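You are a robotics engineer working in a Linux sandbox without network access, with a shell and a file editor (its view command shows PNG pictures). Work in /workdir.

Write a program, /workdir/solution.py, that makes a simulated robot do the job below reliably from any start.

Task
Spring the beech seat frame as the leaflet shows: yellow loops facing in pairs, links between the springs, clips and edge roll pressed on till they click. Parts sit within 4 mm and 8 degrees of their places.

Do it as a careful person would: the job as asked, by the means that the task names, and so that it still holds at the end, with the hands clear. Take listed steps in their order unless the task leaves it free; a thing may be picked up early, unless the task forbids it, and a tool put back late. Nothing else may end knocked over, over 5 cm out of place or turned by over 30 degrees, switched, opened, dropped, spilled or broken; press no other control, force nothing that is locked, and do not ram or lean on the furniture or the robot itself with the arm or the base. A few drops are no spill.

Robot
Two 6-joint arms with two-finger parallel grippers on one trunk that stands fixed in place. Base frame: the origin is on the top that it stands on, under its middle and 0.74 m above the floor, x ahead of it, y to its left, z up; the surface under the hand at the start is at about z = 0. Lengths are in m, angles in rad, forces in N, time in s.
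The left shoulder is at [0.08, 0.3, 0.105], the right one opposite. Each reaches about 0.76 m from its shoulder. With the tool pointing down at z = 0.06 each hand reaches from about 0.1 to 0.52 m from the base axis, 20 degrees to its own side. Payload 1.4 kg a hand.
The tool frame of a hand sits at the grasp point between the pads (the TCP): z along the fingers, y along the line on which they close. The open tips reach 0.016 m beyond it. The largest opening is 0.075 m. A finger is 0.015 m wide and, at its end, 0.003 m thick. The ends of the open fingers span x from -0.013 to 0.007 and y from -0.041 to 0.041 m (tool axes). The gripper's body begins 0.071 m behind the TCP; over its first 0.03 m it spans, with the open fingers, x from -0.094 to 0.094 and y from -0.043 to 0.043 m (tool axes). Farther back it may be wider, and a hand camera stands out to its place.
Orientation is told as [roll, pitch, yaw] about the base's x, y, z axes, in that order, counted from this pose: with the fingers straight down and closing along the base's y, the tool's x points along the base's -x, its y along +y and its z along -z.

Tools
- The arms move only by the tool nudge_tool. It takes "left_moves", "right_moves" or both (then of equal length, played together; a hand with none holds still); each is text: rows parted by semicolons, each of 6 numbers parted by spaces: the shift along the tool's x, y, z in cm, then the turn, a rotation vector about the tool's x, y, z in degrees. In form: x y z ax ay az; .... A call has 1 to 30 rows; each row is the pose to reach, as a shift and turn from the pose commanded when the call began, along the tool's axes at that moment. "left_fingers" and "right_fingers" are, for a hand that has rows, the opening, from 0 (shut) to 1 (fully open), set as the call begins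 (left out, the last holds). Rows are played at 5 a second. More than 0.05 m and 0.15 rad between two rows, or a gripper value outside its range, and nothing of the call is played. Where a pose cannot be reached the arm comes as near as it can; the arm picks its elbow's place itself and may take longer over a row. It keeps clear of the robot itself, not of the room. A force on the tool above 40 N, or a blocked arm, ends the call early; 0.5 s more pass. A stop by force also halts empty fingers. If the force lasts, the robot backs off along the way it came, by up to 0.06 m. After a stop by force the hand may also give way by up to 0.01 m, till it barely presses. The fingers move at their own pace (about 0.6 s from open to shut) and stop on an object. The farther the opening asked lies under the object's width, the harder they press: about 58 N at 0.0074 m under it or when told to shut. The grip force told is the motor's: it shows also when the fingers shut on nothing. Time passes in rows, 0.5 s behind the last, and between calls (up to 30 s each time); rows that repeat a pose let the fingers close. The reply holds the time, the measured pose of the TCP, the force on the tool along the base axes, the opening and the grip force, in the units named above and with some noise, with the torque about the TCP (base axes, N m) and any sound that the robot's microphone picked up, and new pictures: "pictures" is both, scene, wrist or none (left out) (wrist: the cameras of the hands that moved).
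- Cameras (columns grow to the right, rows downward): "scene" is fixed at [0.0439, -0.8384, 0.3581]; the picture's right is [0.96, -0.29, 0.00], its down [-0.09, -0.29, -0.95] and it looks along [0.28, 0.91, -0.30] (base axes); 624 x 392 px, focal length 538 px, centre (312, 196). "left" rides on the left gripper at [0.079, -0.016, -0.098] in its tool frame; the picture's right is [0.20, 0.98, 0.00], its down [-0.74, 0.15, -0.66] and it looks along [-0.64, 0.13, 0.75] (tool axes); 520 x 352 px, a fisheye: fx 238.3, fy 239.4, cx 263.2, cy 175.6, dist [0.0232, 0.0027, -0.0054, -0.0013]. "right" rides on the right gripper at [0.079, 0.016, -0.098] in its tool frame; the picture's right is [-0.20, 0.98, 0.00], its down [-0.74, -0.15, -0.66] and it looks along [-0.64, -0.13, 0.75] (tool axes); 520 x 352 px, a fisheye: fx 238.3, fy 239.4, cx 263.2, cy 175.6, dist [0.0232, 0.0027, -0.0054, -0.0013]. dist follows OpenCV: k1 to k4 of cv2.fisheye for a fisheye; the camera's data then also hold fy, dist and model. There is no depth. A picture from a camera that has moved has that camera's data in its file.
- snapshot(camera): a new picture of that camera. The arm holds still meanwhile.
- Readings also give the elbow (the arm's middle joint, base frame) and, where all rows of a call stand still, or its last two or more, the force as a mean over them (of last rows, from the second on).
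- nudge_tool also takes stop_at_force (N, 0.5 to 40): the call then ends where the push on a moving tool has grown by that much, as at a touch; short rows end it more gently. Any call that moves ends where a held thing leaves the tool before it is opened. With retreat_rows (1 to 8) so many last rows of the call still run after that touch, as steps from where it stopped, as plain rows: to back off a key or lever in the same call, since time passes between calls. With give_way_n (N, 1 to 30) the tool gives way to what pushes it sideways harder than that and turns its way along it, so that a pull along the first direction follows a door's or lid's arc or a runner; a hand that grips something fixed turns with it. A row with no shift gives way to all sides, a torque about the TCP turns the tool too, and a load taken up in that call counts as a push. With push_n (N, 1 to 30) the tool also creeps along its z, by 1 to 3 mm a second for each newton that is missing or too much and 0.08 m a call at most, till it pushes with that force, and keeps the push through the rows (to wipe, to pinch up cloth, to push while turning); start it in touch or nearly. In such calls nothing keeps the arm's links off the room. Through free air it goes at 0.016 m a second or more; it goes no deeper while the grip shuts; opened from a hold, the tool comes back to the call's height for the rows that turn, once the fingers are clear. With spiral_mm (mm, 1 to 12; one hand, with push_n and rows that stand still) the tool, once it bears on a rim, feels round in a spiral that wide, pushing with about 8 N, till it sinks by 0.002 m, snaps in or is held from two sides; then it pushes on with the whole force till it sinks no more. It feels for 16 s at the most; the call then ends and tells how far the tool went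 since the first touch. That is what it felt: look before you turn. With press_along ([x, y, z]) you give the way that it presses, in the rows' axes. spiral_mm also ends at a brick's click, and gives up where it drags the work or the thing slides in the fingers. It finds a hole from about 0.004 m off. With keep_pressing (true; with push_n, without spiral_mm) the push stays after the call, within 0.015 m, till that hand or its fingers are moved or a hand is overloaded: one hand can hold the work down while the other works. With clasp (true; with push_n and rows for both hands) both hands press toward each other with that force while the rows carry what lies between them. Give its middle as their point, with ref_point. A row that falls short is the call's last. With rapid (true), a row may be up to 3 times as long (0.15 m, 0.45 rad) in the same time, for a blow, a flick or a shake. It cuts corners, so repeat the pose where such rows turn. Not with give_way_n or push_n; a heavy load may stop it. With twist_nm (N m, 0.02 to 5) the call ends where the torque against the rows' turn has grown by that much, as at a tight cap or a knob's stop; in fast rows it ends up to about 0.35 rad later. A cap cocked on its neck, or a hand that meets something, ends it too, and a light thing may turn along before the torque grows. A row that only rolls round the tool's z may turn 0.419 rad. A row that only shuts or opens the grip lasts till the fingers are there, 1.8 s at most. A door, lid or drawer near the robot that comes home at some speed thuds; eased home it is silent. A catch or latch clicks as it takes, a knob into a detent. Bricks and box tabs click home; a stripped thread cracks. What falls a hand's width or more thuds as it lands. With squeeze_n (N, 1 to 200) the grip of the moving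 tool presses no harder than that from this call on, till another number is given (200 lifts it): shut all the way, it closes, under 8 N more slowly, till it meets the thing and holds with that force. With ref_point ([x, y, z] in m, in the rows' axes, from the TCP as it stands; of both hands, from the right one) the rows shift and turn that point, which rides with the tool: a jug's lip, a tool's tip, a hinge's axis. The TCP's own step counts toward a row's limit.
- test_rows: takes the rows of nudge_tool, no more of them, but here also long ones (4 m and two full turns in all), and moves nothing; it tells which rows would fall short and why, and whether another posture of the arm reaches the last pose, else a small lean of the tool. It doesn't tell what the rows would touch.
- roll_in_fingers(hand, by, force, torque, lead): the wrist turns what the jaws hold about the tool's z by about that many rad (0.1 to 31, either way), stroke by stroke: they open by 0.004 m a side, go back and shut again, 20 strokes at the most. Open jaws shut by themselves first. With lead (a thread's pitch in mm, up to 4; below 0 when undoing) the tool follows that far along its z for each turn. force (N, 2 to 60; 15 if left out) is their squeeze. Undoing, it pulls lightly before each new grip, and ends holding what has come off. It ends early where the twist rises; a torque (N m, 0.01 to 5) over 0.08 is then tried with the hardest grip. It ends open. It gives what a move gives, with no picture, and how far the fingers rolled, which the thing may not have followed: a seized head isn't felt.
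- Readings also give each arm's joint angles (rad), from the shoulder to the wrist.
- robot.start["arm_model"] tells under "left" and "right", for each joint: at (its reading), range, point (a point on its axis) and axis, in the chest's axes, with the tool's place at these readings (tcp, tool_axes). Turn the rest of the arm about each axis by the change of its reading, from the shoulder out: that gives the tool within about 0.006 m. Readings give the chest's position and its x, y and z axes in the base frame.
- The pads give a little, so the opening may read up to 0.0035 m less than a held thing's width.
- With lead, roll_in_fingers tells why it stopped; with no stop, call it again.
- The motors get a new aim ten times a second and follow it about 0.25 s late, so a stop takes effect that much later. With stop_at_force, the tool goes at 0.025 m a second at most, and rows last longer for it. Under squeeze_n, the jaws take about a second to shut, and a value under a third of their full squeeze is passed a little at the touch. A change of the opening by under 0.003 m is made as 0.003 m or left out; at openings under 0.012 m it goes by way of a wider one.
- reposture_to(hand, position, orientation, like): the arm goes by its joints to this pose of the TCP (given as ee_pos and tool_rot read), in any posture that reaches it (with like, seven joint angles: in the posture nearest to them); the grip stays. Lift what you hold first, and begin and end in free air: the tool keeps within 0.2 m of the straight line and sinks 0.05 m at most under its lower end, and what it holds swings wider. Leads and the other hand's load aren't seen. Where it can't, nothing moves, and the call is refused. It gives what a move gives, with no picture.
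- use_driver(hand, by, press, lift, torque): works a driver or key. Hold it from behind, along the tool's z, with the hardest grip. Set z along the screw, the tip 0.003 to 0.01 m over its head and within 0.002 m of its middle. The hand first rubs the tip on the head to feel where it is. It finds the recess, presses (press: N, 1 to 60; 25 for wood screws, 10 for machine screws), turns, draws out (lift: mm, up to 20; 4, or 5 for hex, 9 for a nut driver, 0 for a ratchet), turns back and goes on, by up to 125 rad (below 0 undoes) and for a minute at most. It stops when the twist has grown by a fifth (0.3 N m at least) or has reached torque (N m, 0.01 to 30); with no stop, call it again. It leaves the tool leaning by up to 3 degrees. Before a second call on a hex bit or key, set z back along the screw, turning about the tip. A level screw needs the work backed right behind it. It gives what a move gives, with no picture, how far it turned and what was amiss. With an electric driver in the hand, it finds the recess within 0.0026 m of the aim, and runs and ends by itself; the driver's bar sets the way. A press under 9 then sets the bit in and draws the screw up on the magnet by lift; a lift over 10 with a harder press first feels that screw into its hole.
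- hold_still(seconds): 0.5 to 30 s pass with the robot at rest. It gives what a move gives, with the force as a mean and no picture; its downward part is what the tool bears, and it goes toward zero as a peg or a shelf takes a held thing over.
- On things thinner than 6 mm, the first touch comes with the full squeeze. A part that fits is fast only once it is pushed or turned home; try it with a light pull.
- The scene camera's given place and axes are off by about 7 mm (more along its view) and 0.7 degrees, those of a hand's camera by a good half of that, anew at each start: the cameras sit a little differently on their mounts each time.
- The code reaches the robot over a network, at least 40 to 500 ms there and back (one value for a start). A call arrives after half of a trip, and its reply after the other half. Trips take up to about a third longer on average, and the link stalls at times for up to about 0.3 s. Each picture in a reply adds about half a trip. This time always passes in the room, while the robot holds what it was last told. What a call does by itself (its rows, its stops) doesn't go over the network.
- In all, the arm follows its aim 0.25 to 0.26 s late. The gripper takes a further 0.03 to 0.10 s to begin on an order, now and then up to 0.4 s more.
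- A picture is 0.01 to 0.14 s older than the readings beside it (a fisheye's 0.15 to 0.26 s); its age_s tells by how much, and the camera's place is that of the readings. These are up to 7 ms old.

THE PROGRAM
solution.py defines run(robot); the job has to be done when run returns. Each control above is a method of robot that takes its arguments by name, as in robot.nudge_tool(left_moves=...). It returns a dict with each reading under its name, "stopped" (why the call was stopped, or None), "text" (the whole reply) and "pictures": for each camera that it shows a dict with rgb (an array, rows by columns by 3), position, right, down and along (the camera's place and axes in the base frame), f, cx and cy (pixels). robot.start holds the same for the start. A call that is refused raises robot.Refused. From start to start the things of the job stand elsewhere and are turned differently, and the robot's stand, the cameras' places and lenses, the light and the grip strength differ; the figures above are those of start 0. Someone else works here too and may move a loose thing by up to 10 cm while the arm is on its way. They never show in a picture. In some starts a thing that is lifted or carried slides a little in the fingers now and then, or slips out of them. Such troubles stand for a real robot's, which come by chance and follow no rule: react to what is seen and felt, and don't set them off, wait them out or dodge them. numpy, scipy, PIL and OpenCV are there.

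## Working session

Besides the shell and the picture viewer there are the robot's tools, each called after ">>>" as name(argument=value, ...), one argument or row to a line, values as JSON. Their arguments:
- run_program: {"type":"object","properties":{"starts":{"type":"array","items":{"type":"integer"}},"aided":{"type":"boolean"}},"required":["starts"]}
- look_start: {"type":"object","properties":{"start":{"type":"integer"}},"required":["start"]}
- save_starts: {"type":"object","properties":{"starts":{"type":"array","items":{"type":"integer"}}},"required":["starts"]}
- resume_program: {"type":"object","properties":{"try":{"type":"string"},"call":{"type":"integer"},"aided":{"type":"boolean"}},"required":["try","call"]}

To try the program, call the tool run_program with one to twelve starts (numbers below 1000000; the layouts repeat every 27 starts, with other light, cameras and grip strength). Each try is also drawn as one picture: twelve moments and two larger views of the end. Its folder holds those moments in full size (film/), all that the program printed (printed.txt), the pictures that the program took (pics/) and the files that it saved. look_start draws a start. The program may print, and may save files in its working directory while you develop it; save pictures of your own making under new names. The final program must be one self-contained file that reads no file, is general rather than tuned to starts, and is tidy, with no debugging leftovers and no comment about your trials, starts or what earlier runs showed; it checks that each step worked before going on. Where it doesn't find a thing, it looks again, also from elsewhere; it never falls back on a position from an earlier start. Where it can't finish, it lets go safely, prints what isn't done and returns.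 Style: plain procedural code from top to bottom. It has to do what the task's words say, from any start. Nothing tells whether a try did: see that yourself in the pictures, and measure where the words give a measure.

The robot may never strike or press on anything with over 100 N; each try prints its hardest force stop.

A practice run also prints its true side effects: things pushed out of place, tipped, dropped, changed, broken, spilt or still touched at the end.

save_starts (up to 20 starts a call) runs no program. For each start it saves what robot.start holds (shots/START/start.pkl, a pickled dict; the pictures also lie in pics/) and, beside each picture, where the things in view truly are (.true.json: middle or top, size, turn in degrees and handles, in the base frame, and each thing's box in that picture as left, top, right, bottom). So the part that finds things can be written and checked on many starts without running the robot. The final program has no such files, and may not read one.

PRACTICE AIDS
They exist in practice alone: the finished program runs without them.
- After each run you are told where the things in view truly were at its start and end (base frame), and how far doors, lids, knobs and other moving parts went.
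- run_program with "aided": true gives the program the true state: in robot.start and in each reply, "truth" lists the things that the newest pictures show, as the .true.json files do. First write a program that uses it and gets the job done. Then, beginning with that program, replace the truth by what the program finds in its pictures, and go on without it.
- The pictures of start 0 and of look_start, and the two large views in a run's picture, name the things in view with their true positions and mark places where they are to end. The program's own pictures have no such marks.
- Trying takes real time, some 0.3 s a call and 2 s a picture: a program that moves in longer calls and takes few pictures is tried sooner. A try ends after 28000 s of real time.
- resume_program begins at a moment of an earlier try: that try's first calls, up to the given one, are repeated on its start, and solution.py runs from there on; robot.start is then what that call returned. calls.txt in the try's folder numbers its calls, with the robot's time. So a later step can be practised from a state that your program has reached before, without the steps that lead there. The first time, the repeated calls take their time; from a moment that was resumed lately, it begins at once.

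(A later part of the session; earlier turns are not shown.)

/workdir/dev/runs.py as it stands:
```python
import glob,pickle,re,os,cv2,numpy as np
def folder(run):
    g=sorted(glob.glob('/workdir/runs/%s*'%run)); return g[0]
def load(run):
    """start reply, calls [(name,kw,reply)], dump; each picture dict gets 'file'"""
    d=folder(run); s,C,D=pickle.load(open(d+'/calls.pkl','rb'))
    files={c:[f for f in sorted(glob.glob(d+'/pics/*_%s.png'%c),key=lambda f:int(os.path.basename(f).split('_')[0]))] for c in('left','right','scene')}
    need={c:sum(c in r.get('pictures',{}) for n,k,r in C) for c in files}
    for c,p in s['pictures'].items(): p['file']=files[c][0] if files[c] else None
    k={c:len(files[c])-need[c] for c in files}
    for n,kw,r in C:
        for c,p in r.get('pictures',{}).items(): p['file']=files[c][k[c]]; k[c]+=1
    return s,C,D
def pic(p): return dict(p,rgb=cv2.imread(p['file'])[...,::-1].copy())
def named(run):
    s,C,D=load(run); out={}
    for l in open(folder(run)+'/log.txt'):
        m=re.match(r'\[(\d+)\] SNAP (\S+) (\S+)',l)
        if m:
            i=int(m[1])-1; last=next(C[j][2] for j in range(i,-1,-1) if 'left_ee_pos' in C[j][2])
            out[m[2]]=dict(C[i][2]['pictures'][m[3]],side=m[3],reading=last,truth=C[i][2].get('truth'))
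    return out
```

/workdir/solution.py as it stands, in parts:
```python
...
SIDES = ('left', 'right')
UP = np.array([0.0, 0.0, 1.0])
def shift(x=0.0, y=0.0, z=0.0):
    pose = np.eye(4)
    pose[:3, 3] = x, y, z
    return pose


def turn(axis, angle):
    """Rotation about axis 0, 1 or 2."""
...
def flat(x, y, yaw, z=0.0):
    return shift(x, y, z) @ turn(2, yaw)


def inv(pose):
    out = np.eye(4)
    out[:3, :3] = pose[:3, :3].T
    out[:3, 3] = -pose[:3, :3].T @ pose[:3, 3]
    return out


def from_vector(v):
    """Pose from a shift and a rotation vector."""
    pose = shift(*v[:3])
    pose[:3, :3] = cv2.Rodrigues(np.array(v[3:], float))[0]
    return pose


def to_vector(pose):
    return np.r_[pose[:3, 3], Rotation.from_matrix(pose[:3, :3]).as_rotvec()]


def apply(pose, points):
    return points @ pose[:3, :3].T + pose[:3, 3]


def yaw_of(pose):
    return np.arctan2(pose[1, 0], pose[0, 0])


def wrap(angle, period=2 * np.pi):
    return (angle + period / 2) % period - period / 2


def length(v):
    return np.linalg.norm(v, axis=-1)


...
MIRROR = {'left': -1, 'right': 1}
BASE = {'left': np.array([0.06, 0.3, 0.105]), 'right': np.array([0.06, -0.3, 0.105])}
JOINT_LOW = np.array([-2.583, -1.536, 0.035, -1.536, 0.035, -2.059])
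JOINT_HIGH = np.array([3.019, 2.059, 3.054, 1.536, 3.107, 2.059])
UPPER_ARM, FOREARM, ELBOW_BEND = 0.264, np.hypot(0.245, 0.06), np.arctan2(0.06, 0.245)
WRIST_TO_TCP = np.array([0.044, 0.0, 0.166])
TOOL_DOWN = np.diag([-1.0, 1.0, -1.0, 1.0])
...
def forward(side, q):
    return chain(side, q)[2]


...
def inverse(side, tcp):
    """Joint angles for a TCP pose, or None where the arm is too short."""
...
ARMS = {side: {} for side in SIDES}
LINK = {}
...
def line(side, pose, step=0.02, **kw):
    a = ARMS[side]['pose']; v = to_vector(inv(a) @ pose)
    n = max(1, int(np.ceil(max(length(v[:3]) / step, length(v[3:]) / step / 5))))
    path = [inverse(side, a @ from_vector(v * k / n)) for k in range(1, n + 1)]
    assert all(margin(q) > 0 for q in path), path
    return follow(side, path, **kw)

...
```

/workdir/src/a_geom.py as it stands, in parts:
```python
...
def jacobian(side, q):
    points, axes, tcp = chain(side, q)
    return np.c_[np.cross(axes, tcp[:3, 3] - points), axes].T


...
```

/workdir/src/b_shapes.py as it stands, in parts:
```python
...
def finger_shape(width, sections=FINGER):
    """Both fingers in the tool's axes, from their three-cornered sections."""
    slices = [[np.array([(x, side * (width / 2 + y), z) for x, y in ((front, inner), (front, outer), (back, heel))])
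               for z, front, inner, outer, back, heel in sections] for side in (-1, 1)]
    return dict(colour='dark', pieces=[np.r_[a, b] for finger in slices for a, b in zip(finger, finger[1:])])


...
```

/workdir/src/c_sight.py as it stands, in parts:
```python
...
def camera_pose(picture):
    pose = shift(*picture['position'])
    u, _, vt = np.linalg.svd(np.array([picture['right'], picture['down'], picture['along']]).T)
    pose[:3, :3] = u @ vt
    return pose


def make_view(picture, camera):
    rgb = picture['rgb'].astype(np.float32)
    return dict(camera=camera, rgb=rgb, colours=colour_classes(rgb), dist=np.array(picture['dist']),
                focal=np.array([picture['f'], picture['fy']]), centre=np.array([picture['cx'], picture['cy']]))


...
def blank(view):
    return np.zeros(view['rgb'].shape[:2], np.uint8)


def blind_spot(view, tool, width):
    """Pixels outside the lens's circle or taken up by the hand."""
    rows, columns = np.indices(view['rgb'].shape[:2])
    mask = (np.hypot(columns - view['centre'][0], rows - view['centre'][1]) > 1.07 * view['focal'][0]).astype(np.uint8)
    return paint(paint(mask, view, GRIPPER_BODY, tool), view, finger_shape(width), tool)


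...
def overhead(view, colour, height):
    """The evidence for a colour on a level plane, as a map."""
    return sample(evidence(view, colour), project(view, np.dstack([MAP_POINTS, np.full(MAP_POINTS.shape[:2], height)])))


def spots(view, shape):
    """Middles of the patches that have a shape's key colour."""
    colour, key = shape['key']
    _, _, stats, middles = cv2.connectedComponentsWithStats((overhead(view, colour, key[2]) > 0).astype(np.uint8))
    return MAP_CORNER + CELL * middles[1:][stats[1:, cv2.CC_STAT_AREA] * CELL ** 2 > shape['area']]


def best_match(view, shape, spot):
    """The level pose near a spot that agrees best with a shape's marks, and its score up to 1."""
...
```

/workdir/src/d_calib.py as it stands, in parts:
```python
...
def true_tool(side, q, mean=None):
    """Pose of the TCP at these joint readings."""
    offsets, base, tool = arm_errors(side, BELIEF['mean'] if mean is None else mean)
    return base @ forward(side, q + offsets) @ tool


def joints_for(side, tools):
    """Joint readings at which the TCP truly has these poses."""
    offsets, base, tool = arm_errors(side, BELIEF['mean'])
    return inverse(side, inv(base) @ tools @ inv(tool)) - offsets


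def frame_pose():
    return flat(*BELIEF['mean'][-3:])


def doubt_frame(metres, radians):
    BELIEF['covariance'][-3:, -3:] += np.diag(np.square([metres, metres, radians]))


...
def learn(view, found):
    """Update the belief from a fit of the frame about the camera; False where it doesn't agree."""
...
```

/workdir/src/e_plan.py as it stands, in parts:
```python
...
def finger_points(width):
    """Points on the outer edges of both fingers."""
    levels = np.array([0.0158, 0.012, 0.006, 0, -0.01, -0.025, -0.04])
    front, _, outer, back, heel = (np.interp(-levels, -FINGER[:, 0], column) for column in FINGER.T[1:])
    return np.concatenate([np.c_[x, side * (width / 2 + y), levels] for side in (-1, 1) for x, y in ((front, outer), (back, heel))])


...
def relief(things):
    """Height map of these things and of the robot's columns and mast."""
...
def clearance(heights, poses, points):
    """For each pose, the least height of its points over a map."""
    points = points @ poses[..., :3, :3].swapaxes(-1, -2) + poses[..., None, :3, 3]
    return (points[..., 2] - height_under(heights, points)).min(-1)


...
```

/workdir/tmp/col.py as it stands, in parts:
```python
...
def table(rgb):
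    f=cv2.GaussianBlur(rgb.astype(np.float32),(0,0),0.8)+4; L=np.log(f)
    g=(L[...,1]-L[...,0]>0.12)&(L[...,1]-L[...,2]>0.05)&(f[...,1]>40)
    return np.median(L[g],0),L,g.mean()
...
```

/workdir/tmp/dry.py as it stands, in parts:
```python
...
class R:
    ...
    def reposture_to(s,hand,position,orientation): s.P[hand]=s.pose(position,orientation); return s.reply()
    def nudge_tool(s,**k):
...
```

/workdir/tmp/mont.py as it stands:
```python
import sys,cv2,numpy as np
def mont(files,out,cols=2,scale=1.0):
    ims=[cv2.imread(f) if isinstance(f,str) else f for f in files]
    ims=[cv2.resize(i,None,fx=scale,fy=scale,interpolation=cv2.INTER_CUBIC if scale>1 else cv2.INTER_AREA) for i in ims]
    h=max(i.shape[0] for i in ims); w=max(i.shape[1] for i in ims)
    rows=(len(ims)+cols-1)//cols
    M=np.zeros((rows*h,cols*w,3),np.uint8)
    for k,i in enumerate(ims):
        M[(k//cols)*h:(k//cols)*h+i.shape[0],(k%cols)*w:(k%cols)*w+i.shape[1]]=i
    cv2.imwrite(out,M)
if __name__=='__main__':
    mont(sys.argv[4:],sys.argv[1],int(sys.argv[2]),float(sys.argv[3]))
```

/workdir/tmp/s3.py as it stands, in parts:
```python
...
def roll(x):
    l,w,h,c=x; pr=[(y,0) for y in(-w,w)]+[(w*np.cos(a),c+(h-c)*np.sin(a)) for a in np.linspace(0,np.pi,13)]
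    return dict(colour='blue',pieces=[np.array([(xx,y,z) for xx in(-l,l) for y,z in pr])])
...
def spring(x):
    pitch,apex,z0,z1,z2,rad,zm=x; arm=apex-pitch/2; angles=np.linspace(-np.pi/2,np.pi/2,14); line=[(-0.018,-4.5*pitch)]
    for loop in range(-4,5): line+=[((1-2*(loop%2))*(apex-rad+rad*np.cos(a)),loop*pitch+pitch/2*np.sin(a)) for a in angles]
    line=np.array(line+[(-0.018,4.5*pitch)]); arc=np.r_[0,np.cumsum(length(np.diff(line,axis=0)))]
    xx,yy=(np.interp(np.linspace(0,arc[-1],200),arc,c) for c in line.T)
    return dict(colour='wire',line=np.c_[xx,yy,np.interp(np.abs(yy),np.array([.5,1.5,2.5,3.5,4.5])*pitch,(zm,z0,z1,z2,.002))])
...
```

```bash
cd /workdir
cat > tmp/k3.py <<'E'
exec(open('/workdir/dev/env.py').read())
for run in ('013','014'):
    s,C,D=runs.load(run); X=[];Y=[]
    for d in D:
        if len(d)!=4: continue
        i,h,c,q=d; r=C[i-1][2]; w=np.r_[r.get(h+'_mean force',r[h+'_force']),r[h+'_torque']]
        X.append(c-q); Y.append(-jacobian(h,q).T@w)
    X=np.array(X);Y=np.array(Y); print(len(X))
    for j in range(6):
        A=np.c_[X[:,j],np.ones(len(X))]; k=np.linalg.lstsq(A,Y[:,j],rcond=None)[0]; print(j,k,'res',np.std(Y[:,j]-A@k).round(3),'sd',Y[:,j].std().round(3))
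print(C[20][2]['text']); print([k for k in C[20][2]])
E
python3 tmp/k3.py
```

```text
57
0 [45.14 -0.01] res 0.212 sd 0.277
1 [ 8.02 -0.1 ] res 0.442 sd 0.45
2 [76.95  0.07] res 0.626 sd 0.942
3 [-23.05  -0.05] res 0.49 sd 0.554
4 [ 1.87 -0.03] res 0.156 sd 0.156
5 [ 0.91 -0.  ] res 0.089 sd 0.089
105
0 [42.63 -0.  ] res 0.235 sd 0.311
1 [13.75 -0.02] res 0.55 sd 0.565
2 [43.34  0.06] res 1.013 sd 1.064
3 [0.52 0.06] res 0.797 sd 0.797
4 [ 8.06 -0.01] res 0.166 sd 0.179
5 [4.84 0.01] res 0.067 sd 0.076
time: 18.6
left_ee_pos: [0.3009, 0.329, 0.15]
left_tool_rot: [-0.007, 0.005, 0.007]
left_force: [2.7, 0.2, 0.5]
left_torque: [-0.02, 0.03, 0.04]
left_grip_width: 0.0749
left_grip_force: 0.1
left_joint angles: [-0.106, 0.063, 0.0, 1.663, 1.422, 1.564, -0.099]
left_elbow: [0.096, 0.3042, 0.369]
right_ee_pos: [0.3708, -0.1014, 0.0917]
right_tool_rot: [0.0, 0.05, 0.799]
right_force: [2.0, 0.9, 0.3]
right_torque: [-0.03, 0.04, -0.04]
right_grip_width: 0.0749
right_grip_force: 0.0
right_joint angles: [0.597, 0.611, 0.0, 1.168, 1.412, 1.581, -0.202]
right_elbow: [0.2021, -0.2039, 0.321]
right joints allow a turn about the tool's z of: [2.269, -1.92]
chest position: [-0.0001, -0.0001, 0.1049]
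chest axes: [[1.0, 0.0, 0.0], [0.0, 1.0, 0.0], [0.0, 0.0, 1.0]]
['stopped', 'text', 'time', 'left_ee_pos', 'left_tool_rot', 'left_force', 'left_torque', 'left_grip_width', 'left_grip_force', 'left_joint angles', 'left_elbow', 'right_ee_pos', 'right_tool_rot', 'right_force', 'right_torque', 'right_grip_width', 'right_grip_force', 'right_joint angles', 'right_elbow', "right joints allow a turn about the tool's z of", 'chest position', 'chest axes', 'pictures']
```

```bash
cd /workdir; cat > src/f_move.py <<'E'


# ---------------------------------------------------------------- moving

SESSION = {}
PLAY = np.array([5, 13, 10, 8, 8, 7]) * 1e-3  # how far friction holds each joint behind its aim
STIFFNESS = np.array([80, 80, 80, 10, 10, 10])
CARRY = 0.125


def read_pose(reply, side):
    pose = shift(*reply[side + '_ee_pos'])
    pose[:3, :3] = Rotation.from_euler('xyz', reply[side + '_tool_rot']).as_matrix()
    return pose @ TOOL_DOWN


def note(reply):
    SESSION['reply'] = reply
    SESSION['heard'] += reply['text']
    for side, arm in ARMS.items():
        arm.update(q=inverse(side, read_pose(reply, side)), width=reply[side + '_grip_width'])
    return reply


def tool_now(side):
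    return true_tool(side, ARMS[side]['q'])


def anchor(side):
    """Order the present posture outright, so that the arm's aim is known again."""
    pose = forward(side, ARMS[side]['q']) @ TOOL_DOWN
    ARMS[side].update(command=ARMS[side]['q'], adrift=False)
    note(SESSION['robot'].reposture_to(hand=side, position=list(pose[:3, 3]), like=SESSION['reply'][side + '_joint angles'],
                                       orientation=list(Rotation.from_matrix(pose[:3, :3]).as_euler('xyz'))))


def rows_needed(poses, step):
    steps = np.array([to_vector(inv(a) @ b) for a, b in zip(poses, poses[1:])])
    return max(1, int(np.ceil(len(steps) * max(length(steps[:, :3]).max(), length(steps[:, 3:]).max() / 3) / step)))


def play(side, commands, opening=None, **options):
    """Send joint aims as rows; False where the robot cut the move short."""
    arm, rows = ARMS[side], []
    for before, after in zip([arm['command'], *commands], commands):
        count = rows_needed([forward(side, q) for q in np.linspace(before, after, 3)], 0.047)
        rows += list(np.linspace(before, after, count + 1)[1:])
    if opening is not None:
        options[side + '_fingers'] = opening / 0.075
    for first in range(0, len(rows), 30):
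        start, part = inv(forward(side, arm['command'])), rows[first:first + 30]
        moves = [to_vector(start @ forward(side, q)) * np.repeat([100, 180 / np.pi], 3) for q in part]
        options[side + '_moves'] = '; '.join(' '.join(f'{number:.4f}' for number in move) for move in moves)
        reply = note(SESSION['robot'].nudge_tool(**options))
        arm['command'] = part[-1]
        if reply['stopped'] or 'out of reach' in reply['text']:
            arm.update(command=arm['q'], adrift=True)
            return False
    return True


def follow(side, path, **options):
    """Run through postures, with each joint's aim leading by as much as its friction holds it back."""
    last, commands = ARMS[side]['q'], []
    lead = np.clip(ARMS[side]['command'] - last, -2 * PLAY, 2 * PLAY)
    for q in path:
        way = np.sign(q - last) * (np.abs(q - last) > 0.0007)
        lead = np.where((way != 0) & (lead * way < 0.5 * PLAY), way * PLAY, lead)
        last = np.where(way != 0, q, last)
        commands.append(np.clip(last + lead, JOINT_LOW, JOINT_HIGH))
    return play(side, commands + commands[-1:], **options)


def slide(side, goal, step=0.008, **options):
    """Move the tool along a straight line."""
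    start = tool_now(side)
    change, count = to_vector(inv(start) @ goal), rows_needed([start, goal], step)
    poses = np.array([start @ from_vector(change * (k + 1) / count) for k in range(count)])
    return follow(side, joints_for(side, poses), **options)


def settle(side, goal, tolerance=0.0007):
    """Move to a pose and correct until the readings agree with it."""
    for _ in range(3):
        miss = to_vector(inv(goal) @ tool_now(side))
        log('  settle', (miss * 1e3).round(1))  # dev
        if length(miss[:3]) < tolerance and length(miss[3:]) < 8 * tolerance:
            break
        if not slide(side, goal):
            return False
    return True


def to_polar(side, pose):
    """Heading, radius and height about the arm's base, then the tool's roll, pitch and yaw from that heading."""
    x, y = pose[:2, 3] - BASE[side][:2]
    roll, pitch, yaw = Rotation.from_matrix((pose @ TOOL_DOWN)[:3, :3]).as_euler('xyz')
    return np.array([np.arctan2(y, x), np.hypot(x, y), pose[2, 3], roll, pitch, wrap(yaw - np.arctan2(y, x))])


def from_polar(side, polar):
    heading, radius, height, roll, pitch, yaw = polar
    return flat(*BASE[side][:2], heading) @ flat(radius, 0, yaw, height) @ turn(1, pitch) @ turn(0, roll) @ TOOL_DOWN


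def posture_near(side, polar):
    """Joint readings for a polar pose, drawn in where the arm is too short."""
    for less in np.arange(0, 0.3, 0.005):
        q = joints_for(side, from_polar(side, polar - less * np.eye(6)[1]))
        if q[2] > ELBOW_BEND + 0.22:
            break
    return np.clip(q, JOINT_LOW + 0.03, JOINT_HIGH - 0.03)


def travel(side, goal, **options):
    """Rise, draw in, swing round over everything, reach out and come down."""
    ends = [to_polar(side, tool_now(side)), to_polar(side, goal)]
    high = [np.r_[end[:2], max(end[2], CARRY), end[3:]] for end in ends]
    drawn = [np.r_[end[0], np.clip(end[1], 0.22, 0.33), end[2:]] for end in high]
    corners = [ends[0], high[0], *(drawn if length((ends[0] - ends[1])[[0, 5]]) > 0.15 else ()), high[1], ends[1]]
    legs = []
    for before, after in zip(corners, corners[1:]):
        count = rows_needed([from_polar(side, polar) for polar in np.linspace(before, after, 5)], 0.04 if legs else 0.025)
        legs.append([posture_near(side, polar) for polar in np.linspace(before, after, count + 1)[1:]])
    if ARMS[side]['adrift']:
        if not follow(side, legs.pop(0)):
            return False
        anchor(side)
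    return follow(side, [q for leg in legs for q in leg], **options)


def set_fingers(side, opening):
    return play(side, [ARMS[side]['command']] * 5, opening)


def park(side):
    if to_polar(side, tool_now(side))[0] * MIRROR[side] > -0.8:
        travel(side, from_polar(side, (-MIRROR[side], 0.25, 0.16, 0, 0, 0)))


def take_turn(side):
    """Get the other arm out of this one's way."""
    park(SIDES[1 - SIDES.index(side)])


def pushing(side, q, point, force):
    """How far the joints' aims must lead for the hand to push down on a point with a force."""
    wrench = np.r_[-UP, np.cross(point - true_tool(side, q)[:3, 3], -UP)] * force
    return jacobian(side, q).T @ wrench / STIFFNESS


def look(side):
    picture, arm = SESSION['robot'].snapshot(camera=side)['pictures'][side], ARMS[side]
    arm['q'] = inverse(side, camera_pose(picture) @ inv(arm['nominal']))
    view = aim(dict(make_view(picture, None), side=side, q=arm['q']))
    view['blind'] = blind_spot(view, view['tool'], arm['width'])
    return view
E
cat > src/g_world.py <<'E'


# ---------------------------------------------------------------- finding things

# A part has a shape and a pose on what it rests on: the table, the board, the frame, or the 'left' or 'right' hand.
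PARTS = []
WORLD = dict(board=None, unknown=None)
COUNTS = ((SPRING, 4), (LINK, 4), (ROLL, 1))
CLIP_BODY = dict(CLIP, pieces=CLIP['pieces'][:1])
WIDE, NARROW = (12, 9, 6, 4, 3, 2, 2), (5, 3, 2, 2)
LYING = (0.005, 0.005, 0.002, 0.006, 0.006, 0.06)


def where(part):
    rest = part['rest']
    base = tool_now(rest) if rest in SIDES else frame_pose() if rest == 'frame' else WORLD['board'] if rest == 'board' else np.eye(4)
    return base @ part['pose']


def things(but=None):
    """Shapes and poses of the parts."""
    return [(part['shape'], where(part)) for part in PARTS if part is not but]


def heights_without(part):
    fixtures = [(FRAME, frame_pose())] + [(BOARD, WORLD['board'])] * (WORLD['board'] is not None)
    return relief(fixtures + things(part))


def apart(a, b):
    return length(a[:2, 3] - b[:2, 3])


def find_mount(side, picture):
    """Where the camera sits on the hand, from the open fingers in its picture."""
    nominal = inv(read_pose(SESSION['reply'], side)) @ camera_pose(picture)
    view = make_view(picture, nominal)
    view['blind'] = blank(view)
    view['blind'][245:] = 1
    found = fit([view], finger_shape(ARMS[side]['width']), np.eye(4), [0.004] * 6, reaches=(16, *WIDE), about=nominal)
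    log('mount', side, round(found['share'], 2), to_vector(found['pose']) * 1e3)  # dev
    ARMS[side].update(nominal=nominal, mount=inv(found['pose']) @ nominal)


def fit_frame(view, guess):
    return fit([view], FRAME, guess, [0.012] * 3 + [0.04] * 3, things(), WIDE, about=view['camera'])


def worth(found):
    return found['seen'] * found['share'] ** 2


def hunt_frame(view):
    """Fits of the frame wherever this view shows something like it, either way round."""
    matches = [best_match(view, FRAME, spot) for spot in spots(view, FRAME)]
    return [fit_frame(view, pose @ flip) for pose, score in matches if score > 0.15 for flip in (np.eye(4), flat(0, -0.02, np.pi))]


def sight_frame(view):
    """The frame's pose as this view shows it, or None. The arm's errors are learnt from it as well."""
    found = fit_frame(aim(view), frame_pose())
    if found['share'] < 0.75:
        others = [other for other in hunt_frame(view) if abs(wrap(yaw_of(other['pose']) - BELIEF['mean'][-1])) < 0.7]
        found = max([found] + others, key=worth)
    if found['share'] < 0.72 or found['seen'] < 150:
        log('no frame', round(found['share'], 2), found['seen'])  # dev
        return None
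    seen = inv(view['camera']) @ found['pose']
    if not learn(view, found):
        doubt_frame(0.05, 0.2)
        if not learn(view, found):
            return None
    return aim(view)['camera'] @ seen


def sightings(view, shape):
    """Fits of all things of a shape that lie on the table in this view."""
    finds = []
    for spot in spots(view, shape):
        pose, score = best_match(view, shape, spot)
        if score > 0.45:
            finds.append(dict(fit([view], shape, pose, LYING, reaches=NARROW), score=score))
    return [found for found in finds if found['share'] > 0.55]


def distinct(finds, known, count):
    """The best finds that are neither one another nor at known poses."""
    poses = []
    for found in sorted(finds, key=lambda found: -found['score'] * found['share']):
        if len(poses) < count and all(apart(found['pose'], other) > 0.025 for other in poses + known):
            log('  found', to_vector(found['pose'])[[0, 1, 5]].round(3), round(found['score'], 2), round(found['share'], 2))  # dev
            poses.append(found['pose'])
    return poses


def vantage(side, point, roll):
    """A tool pose from which the camera has a point well in view."""
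    yaw = np.arctan2(*(point - BASE[side][:2])[::-1]) + roll
    polar = to_polar(side, flat(*point, yaw, CARRY) @ shift(-0.09) @ TOOL_DOWN)
    return from_polar(side, np.r_[polar[0], np.clip(polar[1], 0.2, 0.4), polar[2:5], np.clip(polar[5], -1.8, 1.8)])


def survey():
    """Views of the whole table from high up, taken by the two hands in turn."""
    tour = [(55, -90), (0, -90), (-45, -90), (-40, 0), (30, 0)]
    views = []
    for k in range(len(tour)):
        for side, first in zip(SIDES, (0, 2)):
            heading, roll = -MIRROR[side] * np.radians(tour[(first + k) % len(tour)])
            radius, height, lean = (0.25, 0.43, 0.38) if roll else (0.17, 0.37, 0)
            wrist = flat(*BASE[side][:2], heading) @ shift(radius, 0, height) @ turn(1, -0.38) @ turn(2, roll) @ turn(1, lean)
            travel(side, wrist @ TOOL_DOWN @ shift(*WRIST_TO_TCP), opening=0.075)
            views.append(look(side))
    return views


def calibrate(views):
    """Find the frame and learn both arms' errors from it; the views gain some close ones."""
    finds = [found for view in views for found in hunt_frame(view)]
    if not finds or max(finds, key=worth)['share'] < 0.7:
        return False
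    pose = max(finds, key=worth)['pose']
    BELIEF['mean'][-3:] = *pose[:2, 3], yaw_of(pose)
    for view in views:
        sight_frame(view)
    for side in SIDES:
        take_turn(side)
        for roll in (-1.3, 0, 1.3):
            travel(side, vantage(side, frame_pose()[:2, 3], roll))
            views.append(look(side))
            sight_frame(views[-1])
    return True


def take_stock(views):
    """Note the parts that the views show, and what else rises from the table."""
    for view in views:
        aim(view)
    for shape, count in COUNTS:
        finds = [found for view in views for found in sightings(view, shape)]
        PARTS.extend(dict(shape=shape, pose=pose, rest='table') for pose in distinct(finds, [], count))
    boards = [found for view in views for found in sightings(view, BOARD) if apart(found['pose'], frame_pose()) > 0.2]
    for pose in distinct(boards, [], 1):
        WORLD['board'] = pose
        PARTS.extend(dict(shape=CLIP, pose=slot, rest='board') for slot in SLOTS)
    bare = np.max([overhead(view, 'table', 0) for view in views], axis=0) > 0
    known = cv2.dilate(heights_without(None), np.ones((15, 15), np.uint8)) > 0
    WORLD['unknown'] = np.clip(1.7 * CELL * (cv2.distanceTransform((~(bare | known)).astype(np.uint8), cv2.DIST_L2, 3) - 2), 0, 0.26)
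E
cat > tmp/z1.py <<'E'


def run(robot):
    SESSION.update(robot=robot, heard='')
    note(robot.start)
    for side in SIDES:
        find_mount(side, robot.start['pictures'][side])
        anchor(side)
    views = survey()
    calibrate(views)
    take_stock(views)
    DUMP.update(cal=(BELIEF, ARMS, PARTS, WORLD))
    side = 'right'
    for r, spin, pitch in ((0.2, 0, 0), (0.2, 1.3, -0.4)):
        P = from_polar(side, (-0.1 + np.pi/4, r + 0.05, 0.04, 0, pitch, spin))
        if clearance(heights_without(None), P, np.r_[HAND, finger_points(0.0)]) < 0.01: continue
        travel(side, P, opening=0)
        P = shift(z=-0.04 + 0.016) @ P
        slide(side, P, 0.004)
        q = ARMS[side]['q']; c = ARMS[side]['command']; tip = apply(P, np.array([0, 0, 0.016]))
        for F in (0, 5, 10, 20, 28, 10, 0):
            play(side, list(np.linspace(ARMS[side]['command'], c + pushing(side, q, tip, F), 4)[1:]) + [c + pushing(side, q, tip, F)] * 3)
            r = SESSION['reply']
            log(F, r.get(side + '_mean force'), r[side + '_torque'], 'dq', ((ARMS[side]['q'] - q) * 1e3).round(), 'lead', ((ARMS[side]['command'] - ARMS[side]['q']) * 1e3).round(), (to_vector(inv(P) @ tool_now(side)) * 1e3).round(1))
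E
cat > dev/rec.py <<'E'


# ---- dev recorder (never part of the final program)
import pickle as _pk, builtins as _bi, traceback as _tb, copy as _cp
_LOG = open('log.txt', 'w')
DUMP = dict(views=[])
def log(*a):
    with np.printoptions(precision=4, suppress=True, linewidth=200):
        _bi.print('[%d]' % len(_CALLS), *a, file=_LOG, flush=True)
_CALLS = []
def _strip(r):
    r = dict(r)
    r['pictures'] = {c: {k: v for k, v in p.items() if k != 'rgb'} for c, p in r.get('pictures', {}).items()}
    return r
def _state():
    return _cp.deepcopy((BELIEF, ARMS_light(), [dict(p, shape=p['shape']['name']) for p in PARTS], WORLD['board']))
def ARMS_light(): return {s: {k: v for k, v in a.items() if k != 'held'} for s, a in ARMS.items()}
class _Rec:
    def __init__(s, robot):
        s._r = robot; s.start = robot.start; s.Refused = robot.Refused
    def __getattr__(s, name):
        def call(**kw):
            if name == 'snapshot': DUMP['views'].append((len(_CALLS) + 1, _state()))
            try:
                r = getattr(s._r, name)(**kw)
            except s._r.Refused as e:
                _CALLS.append((name, kw, {'refused': str(e)})); log('REFUSED', name, e); raise
            _CALLS.append((name, kw, _strip(r)))
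            if name != 'snapshot':
                extra = [l for l in r['text'].split('\n') if not l.startswith(('time', 'left_', 'right_', 'chest', 'left joints', 'right joints'))]
                if extra or r.get('stopped'): log('TEXT', extra, r.get('stopped'))
            return r
        return call
_inner_run = run
def run(robot):
    rec = _Rec(robot)
    try:
        _inner_run(rec)
    except Exception:
        log(_tb.format_exc()); _bi.print('CRASH', _tb.format_exc()[-600:])
    finally:
        DUMP['end'] = _state(); DUMP['unknown'] = WORLD['unknown']
        if 'cal' in DUMP: del DUMP['cal']
        _pk.dump((_strip(robot.start), _CALLS, DUMP), open('calls.pkl', 'wb'))
E
cat src/*.py tmp/z1.py dev/rec.py > solution.py; python3 -c "import ast;ast.parse(open('solution.py').read())"
```

```text
(no output)
```

>>> run_program(
  starts=[0],
)

```text
start 0: the program ran to its end; ended at 128 s after 54 calls; force stops 0; side effects: none; picture: runs/016_start0/film.png
truly, at the start (base frame, m): beech seat frame middle [0.32, 0.131, 0.022], turned 102.0 degrees; zigzag spring middle [0.255, 0.474, 0.01], turned -8.0 degrees; zigzag spring middle [0.339, 0.472, 0.01], turned 0.0 degrees; zigzag spring middle [0.431, 0.491, 0.01], turned -179.0 degrees; zigzag spring middle [0.503, 0.458, 0.01], turned -2.0 degrees; spring link middle [0.356, -0.218, 0.01], turned -91.0 degrees; spring link middle [0.413, -0.17, 0.01], turned -102.0 degrees; spring link middle [0.471, -0.177, 0.01], turned -76.0 degrees; spring link middle [0.548, -0.21, 0.01], turned 174.0 degrees; spring clip middle [0.242, -0.203, 0.019], turned -91.0 degrees; spring clip middle [0.241, -0.249, 0.019], turned -91.0 degrees; spring clip middle [0.24, -0.295, 0.019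], turned -91.0 degrees; spring clip middle [0.24, -0.341, 0.019], turned -91.0 degrees; spring clip middle [0.298, -0.204, 0.019], turned -91.0 degrees; spring clip middle [0.297, -0.25, 0.019], turned -91.0 degrees; spring clip middle [0.296, -0.296, 0.019], turned -91.0 degrees
truly, at the end (base frame, m): beech seat frame middle [0.32, 0.131, 0.022], turned 102.0 degrees; zigzag spring middle [0.255, 0.474, 0.01], turned -8.0 degrees; zigzag spring middle [0.339, 0.472, 0.01], turned 0.0 degrees; zigzag spring middle [0.431, 0.491, 0.01], turned -179.0 degrees; zigzag spring middle [0.503, 0.458, 0.01], turned -2.0 degrees; spring link middle [0.356, -0.218, 0.01], turned -91.0 degrees; spring link middle [0.413, -0.17, 0.01], turned -102.0 degrees; spring link middle [0.471, -0.177, 0.01], turned -76.0 degrees; spring link middle [0.548, -0.21, 0.01], turned 174.0 degrees; spring clip middle [0.242, -0.203, 0.019], turned -91.0 degrees; spring clip middle [0.241, -0.249, 0.019], turned -91.0 degrees; spring clip middle [0.24, -0.295, 0.019], turned -91.0 degrees; spring clip middle [0.24, -0.341, 0.019], turned -91.0 degrees; spring clip middle [0.298, -0.204, 0.019], turned -91.0 degrees; spring clip middle [0.297, -0.25, 0.019], turned -91.0 degrees; spring clip middle [0.296, -0.296, 0.019], turned -91.0 degrees
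```

```bash
cd /workdir; cat runs/016_start0/log.txt; python3 - <<'E'
exec(open('/workdir/dev/env.py').read())
s,C,D=runs.load('016'); U=D['unknown']
B,A,P,b=D['end']; BELIEF.update(B); WORLD['board']=b; SH={S['name']:S for S in(SPRING,CLIP,LINK,ROLL)}; PARTS.extend(dict(p,shape=SH[p['shape']]) for p in P)
H=heights_without(None)
im=np.dstack([np.clip(H/0.06,0,1)*255,np.clip(H/0.06,0,1)*255,np.clip((U>0)*.3+U/0.26,0,1)*255]).astype(np.uint8)
cv2.imwrite('tmp/m.png',cv2.resize(im.transpose(1,0,2)[::-1,::-1],None,fx=2,fy=2))
E
```

```text
[0] mount left 0.95 [-0.3814  1.4081 -2.1267 -1.6292 -0.9459  0.842 ]
[1] mount right 0.96 [-1.0708 -2.5392  1.6872 -1.703   3.0608  0.8389]
[22] no frame 0.74 78
[22] learn right chi 1.8 share 0.72 304
[22] learn left chi 0.4 share 0.76 277
[22] learn right chi 6.7 share 0.80 436
[22] learn left chi 1.8 share 0.80 543
[22] no frame 0.0 0
[22] learn left chi 3.7 share 0.84 558
[22] no frame 0.0 0
[22] learn left chi 3.0 share 0.94 181
[22] no frame 0.0 0
[25] learn left chi 1.5 share 0.92 574
[27] learn left chi 3.4 share 0.92 731
[29] learn left chi 2.6 share 0.94 734
[32] learn right chi 7.6 share 0.93 703
[34] learn right chi 9.0 share 0.91 681
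[36] learn right chi 5.3 share 0.89 663
[36]   found [0.333 0.482 0.043] 0.87 0.88
[36]   found [ 0.424  0.505 -3.088] 0.84 0.9
[36]   found [ 0.248  0.481 -0.108] 0.86 0.83
[36]   found [ 0.495  0.474 -0.009] 0.78 0.84
[36]   found [ 0.371 -0.207  1.592] 1.0 1.0
[36]   found [ 0.426 -0.157  1.4  ] 1.0 0.98
[36]   found [ 0.484 -0.162  1.862] 0.99 0.74
[36]   found [ 0.562 -0.192 -0.049] 0.79 0.92
[36]   found [ 0.494 -0.079 -3.077] 0.98 0.99
[36]   found [ 0.286 -0.265 -3.125] 0.82 0.99
[39] 0 [0.07, 0.98, 3.21] [-0.04, -0.04, -0.01] dq [0. 0. 0. 0. 0. 0.] lead [ -6.   7.   9. -11.  -5.  -8.] [-0.8  0.8  0.6 -2.8 -0.5 -0.2]
[40] 5 [-0.33, 1.02, 8.47] [0.0, -0.09, 0.01] dq [-3.  0. -0. -1. -6. -1.] lead [ -3.  20.  19. -43.  -2.  -6.] [-1.1  0.9  0.6 -8.8 -1.5  1.8]
[41] 10 [-2.02, 0.19, 12.41] [0.04, -0.14, 0.0] dq [-3.  1. -1. -1. -6. -1.] lead [ -3.  32.  30. -75.  -4.  -6.] [-1.2  1.   0.7 -8.8 -1.4  1.8]
[42] 20 [-1.72, -1.11, 22.07] [0.12, -0.2, 0.02] dq [-3.  1. -1. -1. -8. -1.] lead [  -3.   57.   50. -140.   -7.   -6.] [ -1.2   1.4   0.7 -10.8  -1.4   1.8]
[43] 28 [-0.21, 0.19, 29.82] [0.14, -0.21, -0.02] dq [-1.  3.  1. -4. -9.  1.] lead [  -5.   76.   65. -190.  -10.   -7.] [ -1.2   2.    1.7 -11.9  -0.3   1.9]
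[44] 10 [1.07, 0.98, 11.44] [0.07, -0.08, 0.0] dq [-1. -0.  1. -3. -7. -1.] lead [ -5.  33.  28. -74.  -3.  -6.] [-1.   1.7  0.8 -9.8 -2.4 -0.2]
[45] 0 [1.16, 1.9, 2.22] [-0.08, -0.01, -0.05] dq [-4. -2.  2. -2. -6. -2.] lead [-2.  9.  7. -9.  1. -6.] [-0.8  0.6  0.7 -8.8 -2.5  1.8]
[48] 0 [-0.76, 0.14, 4.09] [-0.09, -0.11, 0.02] dq [0. 0. 0. 0. 0. 0.] lead [ -7.   7.  14. -23. -12. -12.] [-1.   1.5 -1.3 -7.3  0.2  9.2]
[49] 5 [1.21, 1.45, 10.21] [-0.09, -0.06, -0.02] dq [-3. -1.  1. -2. -2. -4.] lead [ -4.  20.  26. -27.   2.  -9.] [-0.6  1.3 -1.3 -6.  -1.5  7.2]
[50] 10 [0.58, 0.91, 14.67] [-0.02, -0.15, 0.02] dq [-4.  0.  1. -2. -2. -6.] lead [ -2.  32.  40. -31.  14.  -8.] [-0.1  1.1 -1.2 -5.9 -1.5  7.2]
[51] 20 [0.8, 1.15, 23.27] [0.06, -0.2, 0.03] dq [-4.  0.  5. -4.  4. -4.] lead [ -3.  59.  63. -39.  33. -13.] [ 1.1  1.8 -0.7 -6.1  4.4  9.6]
[52] 28 [-2.6, -0.51, 28.91] [0.24, -0.41, 0.05] dq [-6.  3. 14. -7.  6. -7.] lead [ -1.  76.  76. -44.  51. -12.] [  3.4   4.    1.4 -13.2   7.4  11.9]
[53] 10 [-1.38, -0.9, 14.26] [0.07, -0.24, 0.03] dq [-8. -7.  9. -8. -6. -8.] lead [  1.  39.  32. -25.  19.  -7.] [-0.1  1.3 -1.3  0.  -7.4  6.5]
[54] 0 [-0.29, -0.33, 4.59] [-0.01, -0.09, 0.02] dq [ -8.  -7.   9.  -9. -12.  -8.] lead [  2.  14.   5. -15.   0.  -4.] [ -1.    1.4  -1.2  -0.1 -13.3   6. ]
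```

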